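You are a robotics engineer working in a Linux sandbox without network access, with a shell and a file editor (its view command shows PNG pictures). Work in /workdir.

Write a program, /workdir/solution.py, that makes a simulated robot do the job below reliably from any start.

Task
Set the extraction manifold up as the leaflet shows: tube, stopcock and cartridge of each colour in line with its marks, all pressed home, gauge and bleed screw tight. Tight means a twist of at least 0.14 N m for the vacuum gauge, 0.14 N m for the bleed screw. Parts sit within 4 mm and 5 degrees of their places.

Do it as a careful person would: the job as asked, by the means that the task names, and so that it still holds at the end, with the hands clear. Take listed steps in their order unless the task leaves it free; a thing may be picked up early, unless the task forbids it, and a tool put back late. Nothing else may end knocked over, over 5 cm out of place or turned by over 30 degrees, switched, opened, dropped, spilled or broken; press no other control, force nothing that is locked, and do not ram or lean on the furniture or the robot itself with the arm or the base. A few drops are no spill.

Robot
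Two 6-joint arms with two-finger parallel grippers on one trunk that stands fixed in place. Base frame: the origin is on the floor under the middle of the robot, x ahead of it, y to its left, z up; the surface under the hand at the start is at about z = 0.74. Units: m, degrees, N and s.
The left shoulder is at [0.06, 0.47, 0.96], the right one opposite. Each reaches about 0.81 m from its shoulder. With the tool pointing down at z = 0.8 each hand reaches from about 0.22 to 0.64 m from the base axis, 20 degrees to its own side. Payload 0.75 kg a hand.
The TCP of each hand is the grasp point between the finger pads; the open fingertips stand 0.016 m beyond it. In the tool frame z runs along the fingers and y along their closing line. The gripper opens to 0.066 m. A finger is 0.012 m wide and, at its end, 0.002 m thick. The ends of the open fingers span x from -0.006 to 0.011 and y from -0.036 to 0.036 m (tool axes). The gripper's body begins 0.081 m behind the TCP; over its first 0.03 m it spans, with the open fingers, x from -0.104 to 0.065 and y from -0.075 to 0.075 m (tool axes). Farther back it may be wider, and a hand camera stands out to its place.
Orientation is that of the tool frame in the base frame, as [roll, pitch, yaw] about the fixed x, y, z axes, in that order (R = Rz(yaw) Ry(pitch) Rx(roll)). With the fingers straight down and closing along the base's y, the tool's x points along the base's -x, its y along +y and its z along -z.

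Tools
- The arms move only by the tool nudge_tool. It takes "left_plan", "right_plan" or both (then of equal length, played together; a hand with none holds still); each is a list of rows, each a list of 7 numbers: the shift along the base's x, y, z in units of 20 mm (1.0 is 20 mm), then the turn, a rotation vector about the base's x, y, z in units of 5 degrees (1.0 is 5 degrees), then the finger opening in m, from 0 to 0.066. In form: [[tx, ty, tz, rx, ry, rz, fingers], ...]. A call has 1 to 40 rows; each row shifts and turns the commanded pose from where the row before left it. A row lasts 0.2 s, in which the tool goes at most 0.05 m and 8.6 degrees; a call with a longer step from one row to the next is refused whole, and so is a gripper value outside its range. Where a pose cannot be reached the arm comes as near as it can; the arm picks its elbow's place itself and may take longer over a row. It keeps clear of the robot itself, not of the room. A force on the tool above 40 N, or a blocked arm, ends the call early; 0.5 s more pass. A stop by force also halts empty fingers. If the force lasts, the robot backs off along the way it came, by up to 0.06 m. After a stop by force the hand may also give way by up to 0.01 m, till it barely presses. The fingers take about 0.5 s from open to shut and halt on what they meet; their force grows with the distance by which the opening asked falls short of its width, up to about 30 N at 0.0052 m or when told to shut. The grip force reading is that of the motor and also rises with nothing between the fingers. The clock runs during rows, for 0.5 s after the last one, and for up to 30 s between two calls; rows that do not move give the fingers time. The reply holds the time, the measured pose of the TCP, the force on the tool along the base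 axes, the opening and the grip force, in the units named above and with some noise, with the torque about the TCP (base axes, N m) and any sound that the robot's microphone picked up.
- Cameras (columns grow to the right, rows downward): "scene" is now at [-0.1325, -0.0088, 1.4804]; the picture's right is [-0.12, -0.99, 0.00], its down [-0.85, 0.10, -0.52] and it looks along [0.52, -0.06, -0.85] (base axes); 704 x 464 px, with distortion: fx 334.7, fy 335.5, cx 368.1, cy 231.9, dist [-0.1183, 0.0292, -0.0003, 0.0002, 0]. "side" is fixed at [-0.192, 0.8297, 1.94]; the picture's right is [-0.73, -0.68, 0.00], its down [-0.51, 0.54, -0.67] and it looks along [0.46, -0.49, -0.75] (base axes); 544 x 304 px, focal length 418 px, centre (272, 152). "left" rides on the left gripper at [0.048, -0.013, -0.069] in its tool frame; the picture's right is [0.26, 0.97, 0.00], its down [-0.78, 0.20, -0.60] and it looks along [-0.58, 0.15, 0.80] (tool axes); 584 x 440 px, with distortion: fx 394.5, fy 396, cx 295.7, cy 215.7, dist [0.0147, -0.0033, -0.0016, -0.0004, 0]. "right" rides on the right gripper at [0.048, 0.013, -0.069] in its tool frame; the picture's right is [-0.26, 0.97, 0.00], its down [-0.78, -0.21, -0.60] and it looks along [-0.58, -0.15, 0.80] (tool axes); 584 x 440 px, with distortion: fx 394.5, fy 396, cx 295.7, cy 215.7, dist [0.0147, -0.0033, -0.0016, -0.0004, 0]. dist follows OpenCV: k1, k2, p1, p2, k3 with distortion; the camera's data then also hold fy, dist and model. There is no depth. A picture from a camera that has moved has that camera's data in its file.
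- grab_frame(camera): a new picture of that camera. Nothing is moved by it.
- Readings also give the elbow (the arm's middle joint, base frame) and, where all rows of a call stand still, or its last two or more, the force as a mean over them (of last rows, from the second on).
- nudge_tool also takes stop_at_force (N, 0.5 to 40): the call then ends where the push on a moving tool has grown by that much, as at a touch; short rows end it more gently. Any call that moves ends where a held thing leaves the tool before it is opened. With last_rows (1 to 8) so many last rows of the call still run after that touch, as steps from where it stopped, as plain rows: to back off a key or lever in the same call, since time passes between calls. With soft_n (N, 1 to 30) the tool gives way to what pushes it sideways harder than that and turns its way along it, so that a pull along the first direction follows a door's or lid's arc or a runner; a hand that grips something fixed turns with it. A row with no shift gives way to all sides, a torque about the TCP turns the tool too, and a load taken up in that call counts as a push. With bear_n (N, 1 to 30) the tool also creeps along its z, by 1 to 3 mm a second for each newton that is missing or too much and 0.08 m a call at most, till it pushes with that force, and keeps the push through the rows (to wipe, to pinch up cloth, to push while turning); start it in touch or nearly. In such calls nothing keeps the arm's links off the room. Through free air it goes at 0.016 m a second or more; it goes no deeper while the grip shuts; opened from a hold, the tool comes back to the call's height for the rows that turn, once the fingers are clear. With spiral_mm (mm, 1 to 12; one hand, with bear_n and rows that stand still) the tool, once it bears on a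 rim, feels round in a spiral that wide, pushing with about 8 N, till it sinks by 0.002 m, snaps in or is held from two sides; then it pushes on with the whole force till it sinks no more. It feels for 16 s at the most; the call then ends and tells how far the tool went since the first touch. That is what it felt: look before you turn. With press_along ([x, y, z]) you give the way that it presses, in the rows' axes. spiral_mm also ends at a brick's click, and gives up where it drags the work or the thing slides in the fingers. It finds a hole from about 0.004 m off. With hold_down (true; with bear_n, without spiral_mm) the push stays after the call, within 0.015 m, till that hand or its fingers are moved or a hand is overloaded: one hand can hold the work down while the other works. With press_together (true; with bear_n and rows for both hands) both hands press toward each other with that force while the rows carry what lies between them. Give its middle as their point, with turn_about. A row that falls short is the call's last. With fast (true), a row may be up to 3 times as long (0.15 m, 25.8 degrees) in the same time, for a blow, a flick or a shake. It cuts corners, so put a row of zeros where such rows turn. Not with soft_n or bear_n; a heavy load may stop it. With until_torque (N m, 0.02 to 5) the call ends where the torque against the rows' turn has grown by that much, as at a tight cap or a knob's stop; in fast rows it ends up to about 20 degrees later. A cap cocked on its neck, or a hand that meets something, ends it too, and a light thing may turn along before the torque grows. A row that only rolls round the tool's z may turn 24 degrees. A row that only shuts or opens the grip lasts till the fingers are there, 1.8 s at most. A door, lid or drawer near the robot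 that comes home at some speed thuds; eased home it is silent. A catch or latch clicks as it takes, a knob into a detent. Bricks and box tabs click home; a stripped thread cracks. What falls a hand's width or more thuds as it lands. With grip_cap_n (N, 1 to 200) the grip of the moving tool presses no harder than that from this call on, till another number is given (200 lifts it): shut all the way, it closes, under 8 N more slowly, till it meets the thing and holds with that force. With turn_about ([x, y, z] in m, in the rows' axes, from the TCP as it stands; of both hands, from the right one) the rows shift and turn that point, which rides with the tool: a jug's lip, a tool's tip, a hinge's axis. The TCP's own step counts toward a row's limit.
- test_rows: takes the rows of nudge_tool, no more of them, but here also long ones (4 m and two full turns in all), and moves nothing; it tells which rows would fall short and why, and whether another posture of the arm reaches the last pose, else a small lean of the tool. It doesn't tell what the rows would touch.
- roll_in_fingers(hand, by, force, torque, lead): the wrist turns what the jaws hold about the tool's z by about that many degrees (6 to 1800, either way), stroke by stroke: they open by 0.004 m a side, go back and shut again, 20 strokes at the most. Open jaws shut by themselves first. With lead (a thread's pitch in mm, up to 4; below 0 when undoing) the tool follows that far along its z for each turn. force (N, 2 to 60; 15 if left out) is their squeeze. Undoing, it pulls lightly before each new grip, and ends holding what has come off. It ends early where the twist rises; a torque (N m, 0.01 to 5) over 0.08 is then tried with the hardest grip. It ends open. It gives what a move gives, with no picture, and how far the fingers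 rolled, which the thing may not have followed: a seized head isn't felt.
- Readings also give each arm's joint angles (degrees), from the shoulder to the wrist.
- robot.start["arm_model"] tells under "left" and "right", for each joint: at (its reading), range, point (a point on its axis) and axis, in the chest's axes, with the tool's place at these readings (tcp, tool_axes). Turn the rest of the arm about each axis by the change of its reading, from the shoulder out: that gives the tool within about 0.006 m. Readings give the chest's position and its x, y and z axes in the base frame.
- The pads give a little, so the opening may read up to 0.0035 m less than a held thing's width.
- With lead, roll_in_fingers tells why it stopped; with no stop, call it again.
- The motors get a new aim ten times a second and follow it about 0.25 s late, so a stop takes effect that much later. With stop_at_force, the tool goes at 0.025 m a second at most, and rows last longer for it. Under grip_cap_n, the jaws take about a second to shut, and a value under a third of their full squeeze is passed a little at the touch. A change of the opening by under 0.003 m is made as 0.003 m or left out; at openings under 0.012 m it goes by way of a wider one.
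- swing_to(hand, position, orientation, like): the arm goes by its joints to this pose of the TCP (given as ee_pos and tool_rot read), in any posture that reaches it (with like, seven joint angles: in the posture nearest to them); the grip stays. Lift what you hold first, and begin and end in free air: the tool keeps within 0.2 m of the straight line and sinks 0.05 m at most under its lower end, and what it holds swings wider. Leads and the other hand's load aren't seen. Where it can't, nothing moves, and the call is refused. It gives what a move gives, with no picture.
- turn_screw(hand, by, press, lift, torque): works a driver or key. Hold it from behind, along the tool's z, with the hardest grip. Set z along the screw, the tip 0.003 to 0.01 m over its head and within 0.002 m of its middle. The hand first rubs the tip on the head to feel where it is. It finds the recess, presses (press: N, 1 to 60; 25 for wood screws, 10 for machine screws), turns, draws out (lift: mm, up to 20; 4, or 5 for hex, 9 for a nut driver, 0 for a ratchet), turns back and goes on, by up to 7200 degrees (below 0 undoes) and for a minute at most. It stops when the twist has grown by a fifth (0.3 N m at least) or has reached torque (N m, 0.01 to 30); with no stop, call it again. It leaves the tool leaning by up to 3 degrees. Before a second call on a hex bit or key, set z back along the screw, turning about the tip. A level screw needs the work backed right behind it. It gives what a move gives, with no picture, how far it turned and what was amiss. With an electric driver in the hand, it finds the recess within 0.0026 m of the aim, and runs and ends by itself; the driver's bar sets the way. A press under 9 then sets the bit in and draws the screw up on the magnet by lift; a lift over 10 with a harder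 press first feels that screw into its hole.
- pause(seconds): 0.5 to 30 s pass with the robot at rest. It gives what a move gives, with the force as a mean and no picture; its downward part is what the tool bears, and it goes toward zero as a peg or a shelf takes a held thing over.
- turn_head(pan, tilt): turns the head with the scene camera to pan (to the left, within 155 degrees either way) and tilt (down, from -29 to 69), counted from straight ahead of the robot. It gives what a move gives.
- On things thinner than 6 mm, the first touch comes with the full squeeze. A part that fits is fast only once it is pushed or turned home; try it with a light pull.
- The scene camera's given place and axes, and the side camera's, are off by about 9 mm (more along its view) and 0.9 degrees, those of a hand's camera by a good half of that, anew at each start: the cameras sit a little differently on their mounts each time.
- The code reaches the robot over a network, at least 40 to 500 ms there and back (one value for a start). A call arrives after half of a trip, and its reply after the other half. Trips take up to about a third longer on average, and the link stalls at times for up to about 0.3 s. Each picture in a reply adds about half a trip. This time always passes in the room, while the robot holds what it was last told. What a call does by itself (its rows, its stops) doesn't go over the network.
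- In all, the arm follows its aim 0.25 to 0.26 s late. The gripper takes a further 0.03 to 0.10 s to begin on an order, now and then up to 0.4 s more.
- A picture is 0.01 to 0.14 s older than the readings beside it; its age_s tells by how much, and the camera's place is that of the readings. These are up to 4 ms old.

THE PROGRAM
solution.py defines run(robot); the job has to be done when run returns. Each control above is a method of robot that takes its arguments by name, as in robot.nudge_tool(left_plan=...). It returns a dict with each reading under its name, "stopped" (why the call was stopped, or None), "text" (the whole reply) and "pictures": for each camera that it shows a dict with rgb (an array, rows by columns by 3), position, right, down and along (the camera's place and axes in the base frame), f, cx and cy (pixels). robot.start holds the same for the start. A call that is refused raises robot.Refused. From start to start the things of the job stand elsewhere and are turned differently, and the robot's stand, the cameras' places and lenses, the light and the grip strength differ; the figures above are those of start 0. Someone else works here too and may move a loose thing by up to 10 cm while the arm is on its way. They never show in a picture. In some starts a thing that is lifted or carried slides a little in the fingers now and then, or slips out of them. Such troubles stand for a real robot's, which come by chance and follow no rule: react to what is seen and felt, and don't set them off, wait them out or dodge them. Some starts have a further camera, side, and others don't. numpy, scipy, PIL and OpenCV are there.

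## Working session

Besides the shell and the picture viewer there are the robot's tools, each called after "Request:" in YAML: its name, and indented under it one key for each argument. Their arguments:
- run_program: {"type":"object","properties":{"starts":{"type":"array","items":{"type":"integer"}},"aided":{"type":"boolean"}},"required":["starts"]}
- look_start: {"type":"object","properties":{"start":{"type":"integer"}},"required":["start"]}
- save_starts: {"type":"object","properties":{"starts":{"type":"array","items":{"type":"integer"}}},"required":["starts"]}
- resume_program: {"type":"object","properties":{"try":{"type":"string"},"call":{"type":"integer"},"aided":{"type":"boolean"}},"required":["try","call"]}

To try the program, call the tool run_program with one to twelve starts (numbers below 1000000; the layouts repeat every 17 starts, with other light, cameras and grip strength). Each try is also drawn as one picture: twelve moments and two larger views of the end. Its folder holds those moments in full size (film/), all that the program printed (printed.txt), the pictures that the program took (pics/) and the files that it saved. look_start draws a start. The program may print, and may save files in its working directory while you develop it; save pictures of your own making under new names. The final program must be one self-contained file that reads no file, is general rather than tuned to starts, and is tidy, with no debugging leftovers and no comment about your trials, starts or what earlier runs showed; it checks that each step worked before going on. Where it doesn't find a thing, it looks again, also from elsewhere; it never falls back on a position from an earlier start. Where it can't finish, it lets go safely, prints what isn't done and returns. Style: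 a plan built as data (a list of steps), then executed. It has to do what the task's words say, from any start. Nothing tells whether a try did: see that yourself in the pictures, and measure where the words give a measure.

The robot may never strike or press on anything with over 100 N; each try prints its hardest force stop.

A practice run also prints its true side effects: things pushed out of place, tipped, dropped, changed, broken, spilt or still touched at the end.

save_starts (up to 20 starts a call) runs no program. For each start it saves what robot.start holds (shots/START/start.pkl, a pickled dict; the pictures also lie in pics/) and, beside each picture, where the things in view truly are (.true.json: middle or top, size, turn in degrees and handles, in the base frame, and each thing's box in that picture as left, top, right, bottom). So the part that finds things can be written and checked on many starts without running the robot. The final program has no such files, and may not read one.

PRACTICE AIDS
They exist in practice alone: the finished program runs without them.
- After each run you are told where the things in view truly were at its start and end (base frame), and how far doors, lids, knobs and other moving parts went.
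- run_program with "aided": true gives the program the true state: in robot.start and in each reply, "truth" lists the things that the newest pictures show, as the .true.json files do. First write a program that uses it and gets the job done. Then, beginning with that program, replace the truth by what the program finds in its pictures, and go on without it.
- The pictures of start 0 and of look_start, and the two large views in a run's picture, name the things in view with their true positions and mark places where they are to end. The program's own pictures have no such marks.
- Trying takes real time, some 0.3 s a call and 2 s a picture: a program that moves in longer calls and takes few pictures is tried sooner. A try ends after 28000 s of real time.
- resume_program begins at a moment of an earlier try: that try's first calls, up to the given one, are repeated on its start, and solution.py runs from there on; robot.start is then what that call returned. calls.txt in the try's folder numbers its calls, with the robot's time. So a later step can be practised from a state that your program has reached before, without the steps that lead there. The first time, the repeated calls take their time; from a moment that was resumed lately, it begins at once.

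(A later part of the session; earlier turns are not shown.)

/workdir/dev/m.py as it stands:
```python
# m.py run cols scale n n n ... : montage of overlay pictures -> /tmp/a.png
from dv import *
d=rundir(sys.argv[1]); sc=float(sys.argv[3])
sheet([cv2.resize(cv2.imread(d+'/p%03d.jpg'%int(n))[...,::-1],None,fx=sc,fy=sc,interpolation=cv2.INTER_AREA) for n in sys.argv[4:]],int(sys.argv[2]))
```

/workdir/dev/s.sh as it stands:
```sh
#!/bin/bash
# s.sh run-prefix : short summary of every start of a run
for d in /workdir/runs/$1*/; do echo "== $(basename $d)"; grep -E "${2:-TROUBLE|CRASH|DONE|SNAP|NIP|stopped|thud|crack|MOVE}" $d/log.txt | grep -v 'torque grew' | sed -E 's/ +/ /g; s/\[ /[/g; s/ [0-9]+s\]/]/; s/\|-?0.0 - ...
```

```bash
cd /workdir/dev; sed -n '/^\[648 .*=====/,/^\[677 /p' ../runs/047_start72/log.txt | grep -E "fit p|=====|TROUBLE|go<line_up|miss" | grep -A1 -E "=====|line_up|fit p" | grep -v '^--' | cut -c1-135 | sed -n '1,16p;38,52p'; W=175 ./s.sh 047_start74 'DROPS|TROUBLE|CRASH|thud|FOUND|RESCUE|SPOT' | sed 's/ @ .*//' | tail -14
```

```text
[648 1296s] ===== blue cartridge left cost 0.17 tilt 28 head -0 turns 60 30
[649 1307s]       miss [-0.5  2.8  2.6] [ 0.   0.  -0.3]
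[650 1307s]    fit p221 find<look<approach<fetch s0.84 w0.63 d0.75 n311 ch [ 0.4  0.8 -0.8] [ 0.2 -0.   0.2]
[651 1310s]     nudge l 12 go<line_up<approach<fetch  F [ 2.4 -1.6  5.6] w25.9 z838.2
[651 1310s]       miss [-1.1 -1.2 -1.3] [-0.1  0.2 -0.2]
[652 1310s]    fit p222 glance<look<line_up<approach s0.59 w0.38 d0.55 n214 ch [ 0.1 -0.7  0.6] [ 0.1 -0.   0. ]
[653 1312s]     nudge l 6 go<line_up<approach<fetch  F [-2.1  1.5 22.4] w25.9 z833.8
[653 1312s]       miss [11.1 -4.4 28.8] [-1.5 -3.4 -0.1]
[654 1312s]    fit p223 glance<look<line_up<approach s0.26 w0.12 d0.80 n215 ch [-0.5  3.1  1.7] [0.1 0.  0.1]
[654 1312s]    fit p223 find<look<line_up<approach s0.40 w0.25 d1.06 n223 ch [-3.9  6.3 -1.4] [-0.1  0.1  0.2]
[654 1312s]    fit p223 find<look<line_up<approach s0.41 w0.23 d3.19 n123 ch [8.6 5.1 0.6] [ 0.   0.  -0.4]
[654 1312s]    fit p223 find<look<line_up<approach s0.26 w0.08 d1.07 n199 ch [ 1.  -5.4  1.4] [-0.  -0.2  0.5]
[654 1312s]    fit p223 find<look<line_up<approach s0.27 w0.15 d4.02 n64 ch [4.7 2.9 0.6] [ 0.  -0.  -0.1]
[654 1312s] TROUBLE Lost the cartridge rack was not found @ look:1257<line_up:1791<approach:1785<fetch:1824<fit:2488
[655 1315s]       miss [-0.6 -0.3 -1.3] [-0.2  0.2 -0.1]
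[659 1325s]    fit p224 find<seek<inspect<find_again s0.89 w0.74 d0.94 n258 ch [ 7.9 18.4  0.2] [ 0.1  0.  -4. ]
[674 1355s]    fit p230 glance<look<line_up<approach s0.55 w0.43 d0.60 n221 ch [-0.4  0.9  1.2] [ 0.   0.1 -0.1]
[675 1357s]     nudge l 5 go<line_up<approach<fetch  F [-6.9  4.  23.7] w26.6 z832.7
[675 1357s]       miss [ 7.4 -4.1 27. ] [-1.7 -2.3  0.2]
[676 1357s]    fit p231 glance<look<line_up<approach s0.61 w0.38 d0.57 n219 ch [ 0.3 -0.2 -0.8] [-0.1  0.   0.1]
[676 1357s] TROUBLE Trouble the left hand does not get into line with the cartridge rack @ line_up:1796<approach:1785<fetch:1824<fit:24
[785] FOUND yellow cartridge (699.3 211.4 745.4|-15.5 -101.9 92.9) lean 88 centre [0.674 0.179 0.747]
[785] RESCUE left cost 1.95 to cartridge rack (74.0 0.0 4.0 -15.0) grip (2.3 -6.0 66.0|-116.8 80.8 54.6) tool (658.8 159.7 755.7|-140.5 -68.5 -48.4) leans 38 50
[795] TROUBLE Trouble the yellow cartridge is not between the fingers
[800] FOUND yellow cartridge (743.5 173.2 747.8|-81.8 -61.2 88.6) lean 89 centre [0.702 0.17 0.749]
[800] RESCUE left cost 1.77 to cartridge rack (-74.0 0.0 4.0 -120.0) grip (-3.0 -7.7 64.0|-122.6 -84.2 -47.8) tool (679.9 168.1 757.4|-5.4 133.9 2.3) leans 46 43
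[803] TROUBLE Lost the yellow cartridge was not found
[810] FOUND yellow cartridge (741.7 174.1 749.8|-78.5 -64.5 85.1) lean 89 centre [0.7 0.17 0.75]
[810] RESCUE left cost 2.05 to cartridge rack (-74.0 0.0 4.0 -135.0) grip (-2.3 -8.0 63.9|-117.8 -88.5 -46.5) tool (678.1 168.5 757.8|-5.9 133.9 2.5) leans 46 43
[812] TROUBLE Lost the yellow cartridge was not found
[819] FOUND yellow cartridge (742.1 176.9 749.3|-51.9 -80.8 63.8) lean 89 centre [0.701 0.171 0.75 ]
[819] TROUBLE Trouble no hand gets at the yellow cartridge
[828] FOUND yellow cartridge (743.2 172.6 748.7|-52.7 -77.0 60.0) lean 88 centre [0.702 0.17 0.75 ]
[828] RESCUE left cost 1.89 to cartridge rack (-74.0 0.0 4.0 -165.0) grip (2.2 -7.1 64.9|-88.0 -119.8 -28.4) tool (678.7 168.4 757.2|-4.2 127.9 2.1) leans 52 36
[830] TROUBLE Lost the yellow cartridge was not found
```

```bash
cd /workdir/dev; grep -E "^\[(648|785|795|800|803|810) .*TRUE" ../runs/047_start7[24]/log.txt | cut -c18-140; grep -E "^\[(79[0-5]|80[1-3]|81[12]) " ../runs/047_start74/log.txt | grep -E "fit p|miss|nudge" | cut -c1-125 | tail -22; n=$(grep -E "^\[(794|803|812) .*fit p" ../runs/047_start74/log.txt | grep -o "fit p[0-9]*" | uniq | tr -d 'fitp '); python m.py 047_start74 3 0.75 $n; cp /tmp/a.png /tmp/b.png; python m.py 047_start72 3 0.75 221 222 223; python -c "
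import cv2,numpy as np
a,b=cv2.imread('/tmp/a.png'),cv2.imread('/tmp/b.png'); cv2.imwrite('/tmp/a.png',np.vstack([a,b[:,:a.shape[1]]]))"
```

```text
72/log.txt:[648 1296s]    TRUE blue cartridge [0.543, 0.226, 0.781] -92.0 5 [0.743, 0.819]
72/log.txt:[785 1506s]    TRUE red cartridge in lid [-73.2  -0.4 179. ] yaw -45.0 tilts 0 0 foot [0.882, 0.956] base [0.289
74/log.txt:[785 1598s]    TRUE yellow cartridge [0.666, 0.182, 0.749] -37.0 88 [0.737, 0.76]
74/log.txt:[800 1642s]    TRUE yellow cartridge [0.697, 0.171, 0.749] -85.0 88 [0.737, 0.76]
74/log.txt:[810 1673s]    TRUE yellow cartridge [0.697, 0.171, 0.749] -85.0 88 [0.737, 0.76]
[790 1620s]    fit p276 glance<look<line_up<approach s0.83 w0.83 d0.98 n73 ch [ 0.   0.3 -0.2] [ 0. -0. -0.]
[791 1622s]     nudge l 6 go<line_up<approach<fetch  F [-12.2   6.9   4.5] w62.9 z754.1
[791 1622s]       miss [-1.  -0.8  1.3] [-0.   0.4  0. ]
[792 1624s]     nudge l 3 go<line_up<approach<fetch  F [ 2.8 -0.8  3.3] w62.9 z754.1
[792 1624s]       miss [-0.1 -0.6  1.4] [-0.2  0.  -0.1]
[793 1624s]    fit p277 glance<look<line_up<approach s0.78 w0.67 d0.71 n132 ch [ 0.2  0.2 -0.2] [-0.   0.1 -0. ]
[794 1625s]     nudge l 1 grip<close_on<fetch<retrieve  F [-6.9  4.   4.3] w17.5 z753.5
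[795 1626s]     nudge l 1 grip<close_on<fetch<retrieve  F [ 0.1 -1.6  4.3] w62.9 z753.4
[801 1654s]     nudge l 17 go<travel<approach<fetch  F [0.5 0.3 2.7] w43.9 z820.9
[801 1654s]       miss [0.3 4.6 2.5] [0.9 0.1 0.7]
[802 1656s]     nudge l 3 go<travel<approach<fetch  F [-6.5  3.4  5.2] w43.9 z819.5
[802 1656s]       miss [-0.6 -1.4  1. ] [-0.1  0.3 -0.3]
[803 1656s]    fit p280 find<look<approach<fetch s0.71 w0.71 d5.06 n35 ch [-2.4  0.1 -3.2] [-0. -0.  0.]
[803 1656s]    fit p280 find<look<approach<fetch s0.08 w0.02 d4.58 n67 ch [ 0.3  1.1 -0.1] [ 0. -0. -0.]
[803 1656s]    fit p280 find<look<approach<fetch s0.26 w0.15 d6.31 n50 ch [-5.8 -3.9  0.3] [0.  0.  0.1]
[803 1656s]    fit p280 find<look<approach<fetch s0.10 w0.10 d5.37 n57 ch [ 3.6  2.8 -0.1] [ 0. -0. -0.]
[811 1684s]     nudge l 18 go<travel<approach<fetch  F [1.3 0.3 2.3] w43.9 z821.1
[811 1684s]       miss [-0.6  0.   2. ] [ 0.2  0.1 -0.2]
[812 1684s]    fit p283 find<look<approach<fetch s0.70 w0.70 d5.07 n35 ch [-2.  -0.1 -3. ] [0. 0. 0.]
[812 1684s]    fit p283 find<look<approach<fetch s0.14 w0.03 d5.40 n63 ch [-0.7 -0.4  0. ] [ 0. -0.  0.]
[812 1684s]    fit p283 find<look<approach<fetch s0.10 w0.10 d4.65 n65 ch [5.5 2.  0. ] [-0.  0. -0.]
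[812 1684s]    fit p283 find<look<approach<fetch s0.25 w0.22 d6.04 n53 ch [2.3 1.1 0.1] [ 0. -0. -0.]
```

View /tmp/a.png

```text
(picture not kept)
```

```bash
cd /workdir/dev; grep -B2 "not between" ../runs/047_start7[38]/log.txt | grep "close_on<fetch" | cut -c18-120 | sed -n '1p;3p;5p'; W=200 ./s.sh 047_start78 'DROPS|TROUBLE|FOUND|RESCUE|stopped|thud' | sed 's/ @ .*//' | cut -c1-200 | head -9; grep -E "^\[(54[5-9]|550) " ../runs/047_start78/log.txt | grep -E "fit p|miss|nudge" | cut -c1-125 | tail -7;  grep -E "^\[(4[89][0-9]|5[01][0-9]) .*TRUE yellow" ../runs/047_start73/log.txt | cut -c1-100; grep -E "^\[(62[4-9]|75[4-9]|76[0-2]) .*regard_load<fetch" ../runs/047_start7[38]/log.txt | cut -c18-140
```

```text
73/log.txt-[491 1177s]     nudge r 1 grip<close_on<fetch<retrieve  F [-4.  -0.8  8.4] w26.3 z762.6
73/log.txt-[514 1251s]     nudge r 1 grip<close_on<fetch<retrieve  F [-4.5  1.4  7.8] w14.6 z764.2
== 047_start78
[0] DROPS {'purple stopcock': [22], 'blue cartridge': [7]}
[519] TROUBLE Trouble the purple stopcock has slipped out of the fingers
[524] FOUND purple stopcock (368.1 -246.4 744.7|120.5 -19.9 -131.1) lean 86 centre [0.351 -0.242 0.746]
[524] RESCUE right cost 1.85 to None (394.5 -480.0 745.9|7.8 89.8 7.8) grip (-9.7 1.7 33.7|8.2 93.8 -7.6) tool (335.6 -241.4 757.5|179.5 -13.9 0.0) leans 0 86
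[535] TROUBLE Trouble the right hand does not get into line with the purple stopcock
[541] FOUND purple stopcock (370.3 -246.6 744.3|124.0 -15.9 -125.8) lean 90 centre [0.353 -0.243 0.744]
[541] RESCUE right cost 1.90 to None (302.2 -586.6 745.9|52.5 76.1 -39.7) grip (-9.9 1.6 29.1|122.9 -9.8 122.1) tool (341.4 -243.9 756.1|-8.6 -179.8 -0.0) leans 0 90
[550] TROUBLE Trouble the right hand does not get into line with the purple stopcock
[546 1319s]       miss [1.6 2.4 3.6] [ 0.4 -0.4 -0.1]
[547 1319s]    fit p173 glance<look<line_up<approach s0.58 w0.54 d1.21 n69 ch [-0.8 -0.7 -1.3] [-0.1  0.  -0. ]
[548 1321s]     nudge r 3 go<line_up<approach<fetch  F [-7.  -4.1  6.4] w22.7 z757.8
[548 1321s]       miss [0.7 1.8 2.9] [ 0.4 -0.4 -0. ]
[549 1322s]     nudge r 3 go<line_up<approach<fetch  F [-7.  -3.8 10.2] w22.7 z757.4
[549 1322s]       miss [0.8 1.6 2.5] [ 0.5 -0.   0.2]
[550 1322s]    fit p174 glance<look<line_up<approach s0.56 w0.50 d1.17 n67 ch [-0.3 -0.1  0. ] [-0.1  0.  -0. ]
[484 1155s]    TRUE yellow stopcock [0.5, -0.33, 0.761] -38.0 90 [0.752, 0.769]
[497 1194s]    TRUE yellow stopcock [0.492, -0.331, 0.76] -25.0 90 [0.751, 0.77]
[505 1227s]    TRUE yellow stopcock [0.492, -0.331, 0.76] -25.0 90 [0.751, 0.77]
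78/log.txt:[760 1745s]    fit p245 regard_load<fetch<fit s0.66 w0.47 d1.66 n53 ch [-0.6  0.4 -0. ] [ 0.2 -0.1  0.3]
```

```bash
cd /workdir/dev; wc -l p*.py dbg.py drun.py; cat b.sh; cat p1_base.py
```

```text
   429 p10_fitter.py
   292 p11_crew.py
   220 p12_strays.py
    10 p13_run.py
   106 p1_base.py
   168 p2_solids.py
   292 p3_vision.py
   202 p4_things.py
   227 p5_arm.py
   131 p6_bench.py
   239 p7_hand.py
   104 p8_racks.py
   252 p9_plan.py
    13 plot.py
   103 dbg.py
    34 drun.py
  2822 total
#!/bin/bash
# [D='{"red tube":[12]}'] [X='3,["tube","lid"]'] [T=tries] b.sh [last step] [run call] -> dev solution.py
cd /workdir/dev; R=None; [ -n "$2" ] && R="'$(ls -d /workdir/runs/$2*/ | tail -1)ck$3.pkl'"
echo "RESUME, LAST, TRIES = $R, ${1:-99}, ${T:-12}; DROPS.update(${D:-}); WATCH = ${WD:-3600}; RANDOM = ${X:-None}" > /tmp/cfg.py
./mk.sh p1_base.py p2_solids.py p3_vision.py p4_things.py p5_arm.py p6_bench.py p7_hand.py p8_racks.py p9_plan.py p10_fitter.py p12_strays.py p11_crew.py dbg.py /tmp/cfg.py drun.py
"""Sets up a vacuum extraction manifold with a two-armed robot.

The arms are soft and their readings are only roughly true, so every grasp and every insertion
is steered by the hand's own camera: solid models of the parts are fitted to the edges in its
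pictures. The scene camera supplies a map of the bench, which is used to plan the grasps and to
slide the tank to where the working arm reaches it.
"""
from collections import namedtuple
from contextlib import contextmanager, suppress
from functools import lru_cache
from itertools import islice, product

import cv2
import numpy as np
from scipy.optimize import least_squares, linear_sum_assignment
from scipy.sparse import csr_matrix
from scipy.sparse.csgraph import dijkstra
from scipy.spatial import ConvexHull
from scipy.spatial.distance import cdist
from scipy.spatial.transform import Rotation

MM = 0.001
BENCH = 0.74
UP = np.array([0.0, 0.0, 1.0])
COLOURS = ("red", "yellow", "green", "blue", "purple")


class Trouble(Exception):
    """A step could not be done."""


class Hopeless(Exception):
    """A step cannot be done, however often it is tried."""


class Lost(Trouble):
    """A thing is not where the map has it."""

    def __init__(self, thing):
        super().__init__(f"the {thing.name} was not found")
        self.thing = thing


class Moved(Trouble):
    """A thing has turned up in another place, so that the way to it must be planned anew."""


# ----------------------------------------------------------------------------------------------
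# Poses: 4 x 4 matrices, metres and degrees
# ----------------------------------------------------------------------------------------------

def turn(vector):
    return cv2.Rodrigues(np.asarray(vector, float))[0]


def turn_vector(matrix):
    return Rotation.from_matrix(matrix).as_rotvec()


def pose(place=(0, 0, 0), rotation=None):
    result = np.eye(4)
    result[:3, 3] = place
    if rotation is not None:
        result[:3, :3] = rotation
    return result


def planar(x, y, yaw, z=0.0):
    return pose((x, y, z), turn(UP * np.radians(yaw)))


def lift(height):
    return pose(UP * height)


def inverse(frame):
    rotation = frame[:3, :3].T
    return pose(-rotation @ frame[:3, 3], rotation)


def apply(frame, points):
    return np.asarray(points, float) @ frame[:3, :3].T + frame[:3, 3]


def yaw_of(frame):
    return np.degrees(np.arctan2(frame[1, 0], frame[0, 0]))


def lean_of(frame):
    return np.degrees(np.arccos(np.clip(frame[2, 2], -1, 1)))


def wrap(angle):
    return (angle + 180) % 360 - 180


def unit(vectors):
    return vectors / (np.linalg.norm(vectors, axis=-1, keepdims=True) + 1e-12)


def tool_pose(place, heading, tilt=0.0):
    """The tool pointing down, then leant by tilt so that it points toward the heading."""
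    leant = turn((0, -np.radians(tilt), 0)) @ np.diag([-1.0, 1.0, -1.0])
    return pose(place, turn(UP * np.radians(heading)) @ leant)
```

```bash
cd /workdir/dev; cat p5_arm.py
```

```text
# ----------------------------------------------------------------------------------------------
# The arms
# ----------------------------------------------------------------------------------------------

WIDEST = 0.066
# Its weight lets each joint sag below its command, and friction leaves it some play about that.
SAG = np.radians([0.0, -0.9, -0.5, 0.0, 0.1, 0.0])
PLAY = np.radians([0.14, 1.2, 0.25, 0.17, 0.3, 0.15])
SAG_DOUBT = np.radians([0.08, 0.4, 0.3, 0.3, 0.3, 0.1])
STIFFNESS = np.degrees([3.3, 3.3, 4.9, 2.0, 2.0, 2.0])
# How much the end of a move scatters, and how far off the command may be after a call led by force.
SCATTER = np.r_[[0.7 * MM] * 3, np.radians([0.14] * 3)]
AIM_DOUBT = np.r_[[8 * MM] * 3, np.radians([1.0] * 3)]


def spin(axis, angle):
    return turn(np.eye(3)[axis] * angle)


def heading_of(tool):
    return np.degrees(np.arctan2(-tool[0, 1], tool[1, 1]))


class Linkage:
    """The geometry of an arm: waist, shoulder, elbow and a spherical wrist. Its limits leave a margin, and
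    keep the wrist from flipping over."""

    def __init__(self, start, side):
        model = start["arm_model"][side]
        points = np.array(model["point"])
        self.shoulder = np.array(start["chest position"]) + points[1]
        self.upper, self.fore, self.hand = np.linalg.norm(
            np.diff([points[1], points[3], points[5], model["tcp"]], axis=0), axis=1)
        self.crank = np.arccos((points[3] - points[1])[2] / self.upper) * np.sign(
            np.cross(UP, points[3] - points[1]) @ model["axis"][1]) - np.radians(model["at"][1])
        self.limits = np.radians(np.delete(model["range"], 2, 0) + np.array([8, -8]))
        self.limits[3], self.limits[4, 0] = np.radians((-120, 120)), np.radians(10)

    def tool(self, joints):
        waist = spin(2, joints[0])
        upper, fore = waist @ spin(1, joints[1] + self.crank), waist @ spin(1, joints[1] + joints[2])
        rotation = fore @ spin(2, joints[3]) @ spin(1, joints[4]) @ spin(2, joints[5])
        return pose(self.shoulder + self.upper * upper[:, 2] + self.fore * fore[:, 2] + self.hand * rotation[:, 2],
                    rotation)

    def stretch(self, tools):
        """The wrist's distance from the shoulder, as a share of the most there can be."""
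        wrists = tools[..., :3, 3] - self.hand * tools[..., :3, 2]
        return np.linalg.norm(wrists - self.shoulder, axis=-1) / (self.upper + self.fore)

    def excess(self, joints):
        """How far each joint is beyond its limits."""
        return joints - np.clip(joints, *self.limits.T)

    def joints(self, tool):
        x, y, z = tool[:3, 3] - self.hand * tool[:3, 2] - self.shoulder
        distance = min(np.sqrt(x * x + y * y + z * z), 0.998 * (self.upper + self.fore))
        slope = np.arctan2(np.hypot(x, y), z)
        upper = slope - np.arccos((distance ** 2 + self.upper ** 2 - self.fore ** 2) / (2 * distance * self.upper))
        fore = slope + np.arccos((distance ** 2 + self.fore ** 2 - self.upper ** 2) / (2 * distance * self.fore))
        waist = np.arctan2(y, x)
        wrist = (spin(2, waist) @ spin(1, fore)).T @ tool[:3, :3]
        return np.array([waist, upper - self.crank, fore - upper + self.crank, np.arctan2(wrist[1, 2], wrist[0, 2]),
                         np.arccos(np.clip(wrist[2, 2], -1, 1)), np.arctan2(wrist[2, 1], -wrist[2, 0])])

    def jacobian(self, joints):
        base = self.tool(joints)
        moved = [self.tool(joints + 1e-5 * axis) for axis in np.eye(6)]
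        return np.array([np.r_[m[:3, 3] - base[:3, 3], turn_vector(m[:3, :3] @ base[:3, :3].T)] for m in moved]).T / 1e-5

    def route(self, start, end):
        """Poses from start to end: on a straight line if the joints allow it, and else by the joints."""
        line = self.between(start, end, 20 * MM)
        joints = np.array([self.joints(tool) for tool in [start] + line])
        if np.abs(self.excess(joints)).max() < np.radians(2) and np.abs(np.diff(joints, axis=0)).max() < np.radians(20):
            return [start] + line
        count = int(np.abs(joints[-1] - joints[0]).max() / np.radians(4)) + 2
        return [self.tool(between) for between in np.linspace(joints[0], joints[-1], count)]

    def between(self, start, end, step):
        """Poses from start to end, turning the way round that the wrist allows."""
        rolled = self.joints(end) - self.joints(start)
        swing = np.degrees(rolled[0] - rolled[5])
        swing = np.radians(swing + wrap(heading_of(end) - heading_of(start) - swing))
        rest = turn_vector(spin(2, -swing) @ end[:3, :3] @ start[:3, :3].T)
        shift = end[:3, 3] - start[:3, 3]
        count = int(max(np.linalg.norm(shift), 0.27 * np.hypot(swing, np.linalg.norm(rest))) / step) + 1
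        return [pose(start[:3, 3] + t * shift, spin(2, t * swing) @ turn(t * rest) @ start[:3, :3])
                for t in np.arange(1, count + 1) / count]


class Arm:
    """Moves one arm to poses. Its joints stand off their readings by offsets, and its shoulder off its
    given place by a shift. A Kalman filter follows the sag and the play of the joints, and the error in
    what it takes the standing command to be."""

    def __init__(self, robot, side):
        self.robot, self.side = robot, side
        self.linkage = Linkage(robot.start, side)
        self.offsets, self.shift, self.snapped = np.zeros(6), np.zeros(3), False
        self.drags = []
        self.note(robot.start)
        self.opening, self.sag, self.play = WIDEST, SAG, PLAY
        self.doubt = np.diag(np.r_[SAG_DOUBT, 0.3 * PLAY, np.zeros(6)] ** 2)
        self.forget_aim()

    def note(self, reply):
        rotation = Rotation.from_euler("xyz", reply[self.side + "_tool_rot"], degrees=True).as_matrix()
        self.joints = self.linkage.joints(pose(reply[self.side + "_ee_pos"] + self.shift, rotation)) + self.offsets
        self.tool = self.linkage.tool(self.joints)
        self.width, self.reply = reply[self.side + "_grip_width"], reply
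        self.listen(reply)
        return reply

    def listen(self, reply):
        self.snapped = self.snapped or "snap" in reply.get("text", "")

    def correct(self, offsets, shift):
        self.sag = self.sag - (offsets - self.offsets)
        self.linkage.shoulder = self.linkage.shoulder + shift - self.shift
        self.aim = pose(shift - self.shift) @ self.aim
        self.offsets, self.shift = offsets, shift
        self.note(self.reply)

    def forget_aim(self):
        """For when the robot has moved its command by itself."""
        self.aim = self.linkage.tool(self.joints + self.sag)
        self.doubt[12:], self.doubt[:, 12:] = 0, 0
        self.doubt[12:, 12:] = np.diag(AIM_DOUBT ** 2)

    def send(self, aims, **options):
        """Commands one pose after the other; returns why the robot stopped, if it did."""
        rows = []
        for aim in aims:
            shift, swing = aim[:3, 3] - self.aim[:3, 3], turn_vector(aim[:3, :3] @ self.aim[:3, :3].T)
            parts = int(max(np.linalg.norm(shift) / 0.048, np.degrees(np.linalg.norm(swing)) / 8.3)) + 1
            rows += [[*map(float, np.r_[shift / 0.02, np.degrees(swing) / 5] / parts), self.opening]] * parts
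            self.aim = aim
        for first in range(0, len(rows), 40):
            reply = self.note(self.robot.nudge_tool(**{self.side + "_plan": rows[first:first + 40]}, **options))
            if reply["stopped"] or "out of reach" in reply["text"]:
                self.forget_aim()
                return reply["stopped"] or "out of reach"
        return None

    def glide(self, *targets, step=25 * MM, free=True, **options):
        """Goes through the targets on straight lines. In free air the miss at the end is learnt from."""
        path = [self.tool]
        for target in targets:
            path += self.linkage.between(path[-1], target, step)
        began, last, way, aims = self.joints, self.joints, np.zeros(6), []
        for joints in map(self.linkage.joints, path[1:]):
            moving = np.abs(joints - last) > np.radians(0.06)
            way = np.where(moving, np.sign(joints - last), way)
            if not aims:
                aims.append(self.linkage.tool(last + self.sag + 0.8 * way * self.play))
            last = np.where(moving, joints, last)
            aims.append(self.linkage.tool(last + self.sag + way * self.play))
        stopped = self.send(aims + aims[-1:], **options)
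        change = min(np.abs(self.joints - began).max() / np.radians(40), 1)
        self.doubt[:12, :12] += np.diag(np.r_[SAG_DOUBT, 0.2 * PLAY] ** 2) * (change ** 2 + 0.003)
        self.drags += [self.support] * free
        if free and not stopped and not self.resting:
            moved = self.joints - began
            self._learn(np.where(way, way, np.sign(moved) * (np.abs(moved) > np.radians(0.2))))
        return stopped

    @property
    def support(self):
        return self.reply[self.side + "_contact_force"][2]

    @property
    def resting(self):
        """Whether more than the friction of its joints holds the hand up."""
        return self.support > 5 + max(5, np.percentile(self.drags, 80))

    def _learn(self, way):
        """A joint that has just moved stands at one end of its play."""
        known, to_joints = way != 0, np.linalg.inv(self.linkage.jacobian(self.joints))
        slopes = np.hstack([np.eye(6), np.diag(way), -to_joints])[known]
        surprise = (self.linkage.joints(self.aim) - self.joints - self.sag - way * self.play)[known]
        noise = (to_joints * SCATTER ** 2) @ to_joints.T + np.eye(6) * np.radians(0.07) ** 2
        gain = self.doubt @ slopes.T @ np.linalg.inv(slopes @ self.doubt @ slopes.T + noise[np.ix_(known, known)])
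        sag, play, shift, swing = np.split(gain @ surprise, [6, 12, 15])
        self.doubt = self.doubt - gain @ slopes @ self.doubt
        self.sag, self.play = self.sag + sag, np.clip(self.play + play, 0.2 * PLAY, 3 * PLAY)
        self.aim = pose(self.aim[:3, 3] + shift, turn(swing) @ self.aim[:3, :3])

    def miss(self, target, point=(0, 0, 0)):
        """How far a point of the tool is from where the target puts it; height counts half, and a
        degree as a millimetre."""
        swing = np.degrees(np.linalg.norm(turn_vector(target[:3, :3] @ self.tool[:3, :3].T)))
        return max(np.linalg.norm((apply(target, point) - apply(self.tool, point)) * (1, 1, 0.5)), swing * MM)

    def go(self, *targets, within=2 * MM, step=25 * MM, point=(0, 0, 0)):
        """Glides through the targets and corrects until the last one is met."""
        for attempt in range(6):
            if attempt and (self.resting or self.miss(targets[-1], point) < within):
                break
            stopped = self.glide(*(targets[-1:] if attempt else targets), step=step)
            if stopped:
                raise Trouble(f"the {self.side} arm was stopped: {stopped}")

    def grip(self, opening, **options):
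        self.opening = float(np.clip(opening, 0, WIDEST))
        self.send([self.aim], **options)

    def flex(self, force):
        """How far the joints give when the tool pushes straight down with a force."""
        return -force * self.linkage.jacobian(self.joints)[2] / STIFFNESS

    def push(self, tool, force):
        """Moves a little way to a pose and leans down there with a force, the shoulder leading."""
        joints = self.linkage.joints(tool)
        way = np.sign(joints - self.joints) * (np.abs(joints - self.joints) > np.radians(0.1))
        way[1] = 1
        self.send([self.linkage.tool(joints + self.sag + way * self.play + self.flex(share * force))
                   for share in (0, 0, 0.35, 0.7, 1, 1)])

    def ease(self):
        self.send([self.linkage.tool(self.joints + self.sag - 0.3 * self.play * np.eye(6)[1])] * 2)

    def roll(self, angles, force=0.0, **options):
        """Rolls the wrist clockwise through the angles; returns whether it was stopped, and the twist it feels."""
        joints = self.linkage.joints(self.aim) + self.flex(force)
        stopped = self.send([self.linkage.tool(joints + np.eye(6)[5] * np.radians(a)) for a in angles], **options)
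        return stopped, -np.dot(self.reply[self.side + "_torque"], self.tool[:3, 2])
```

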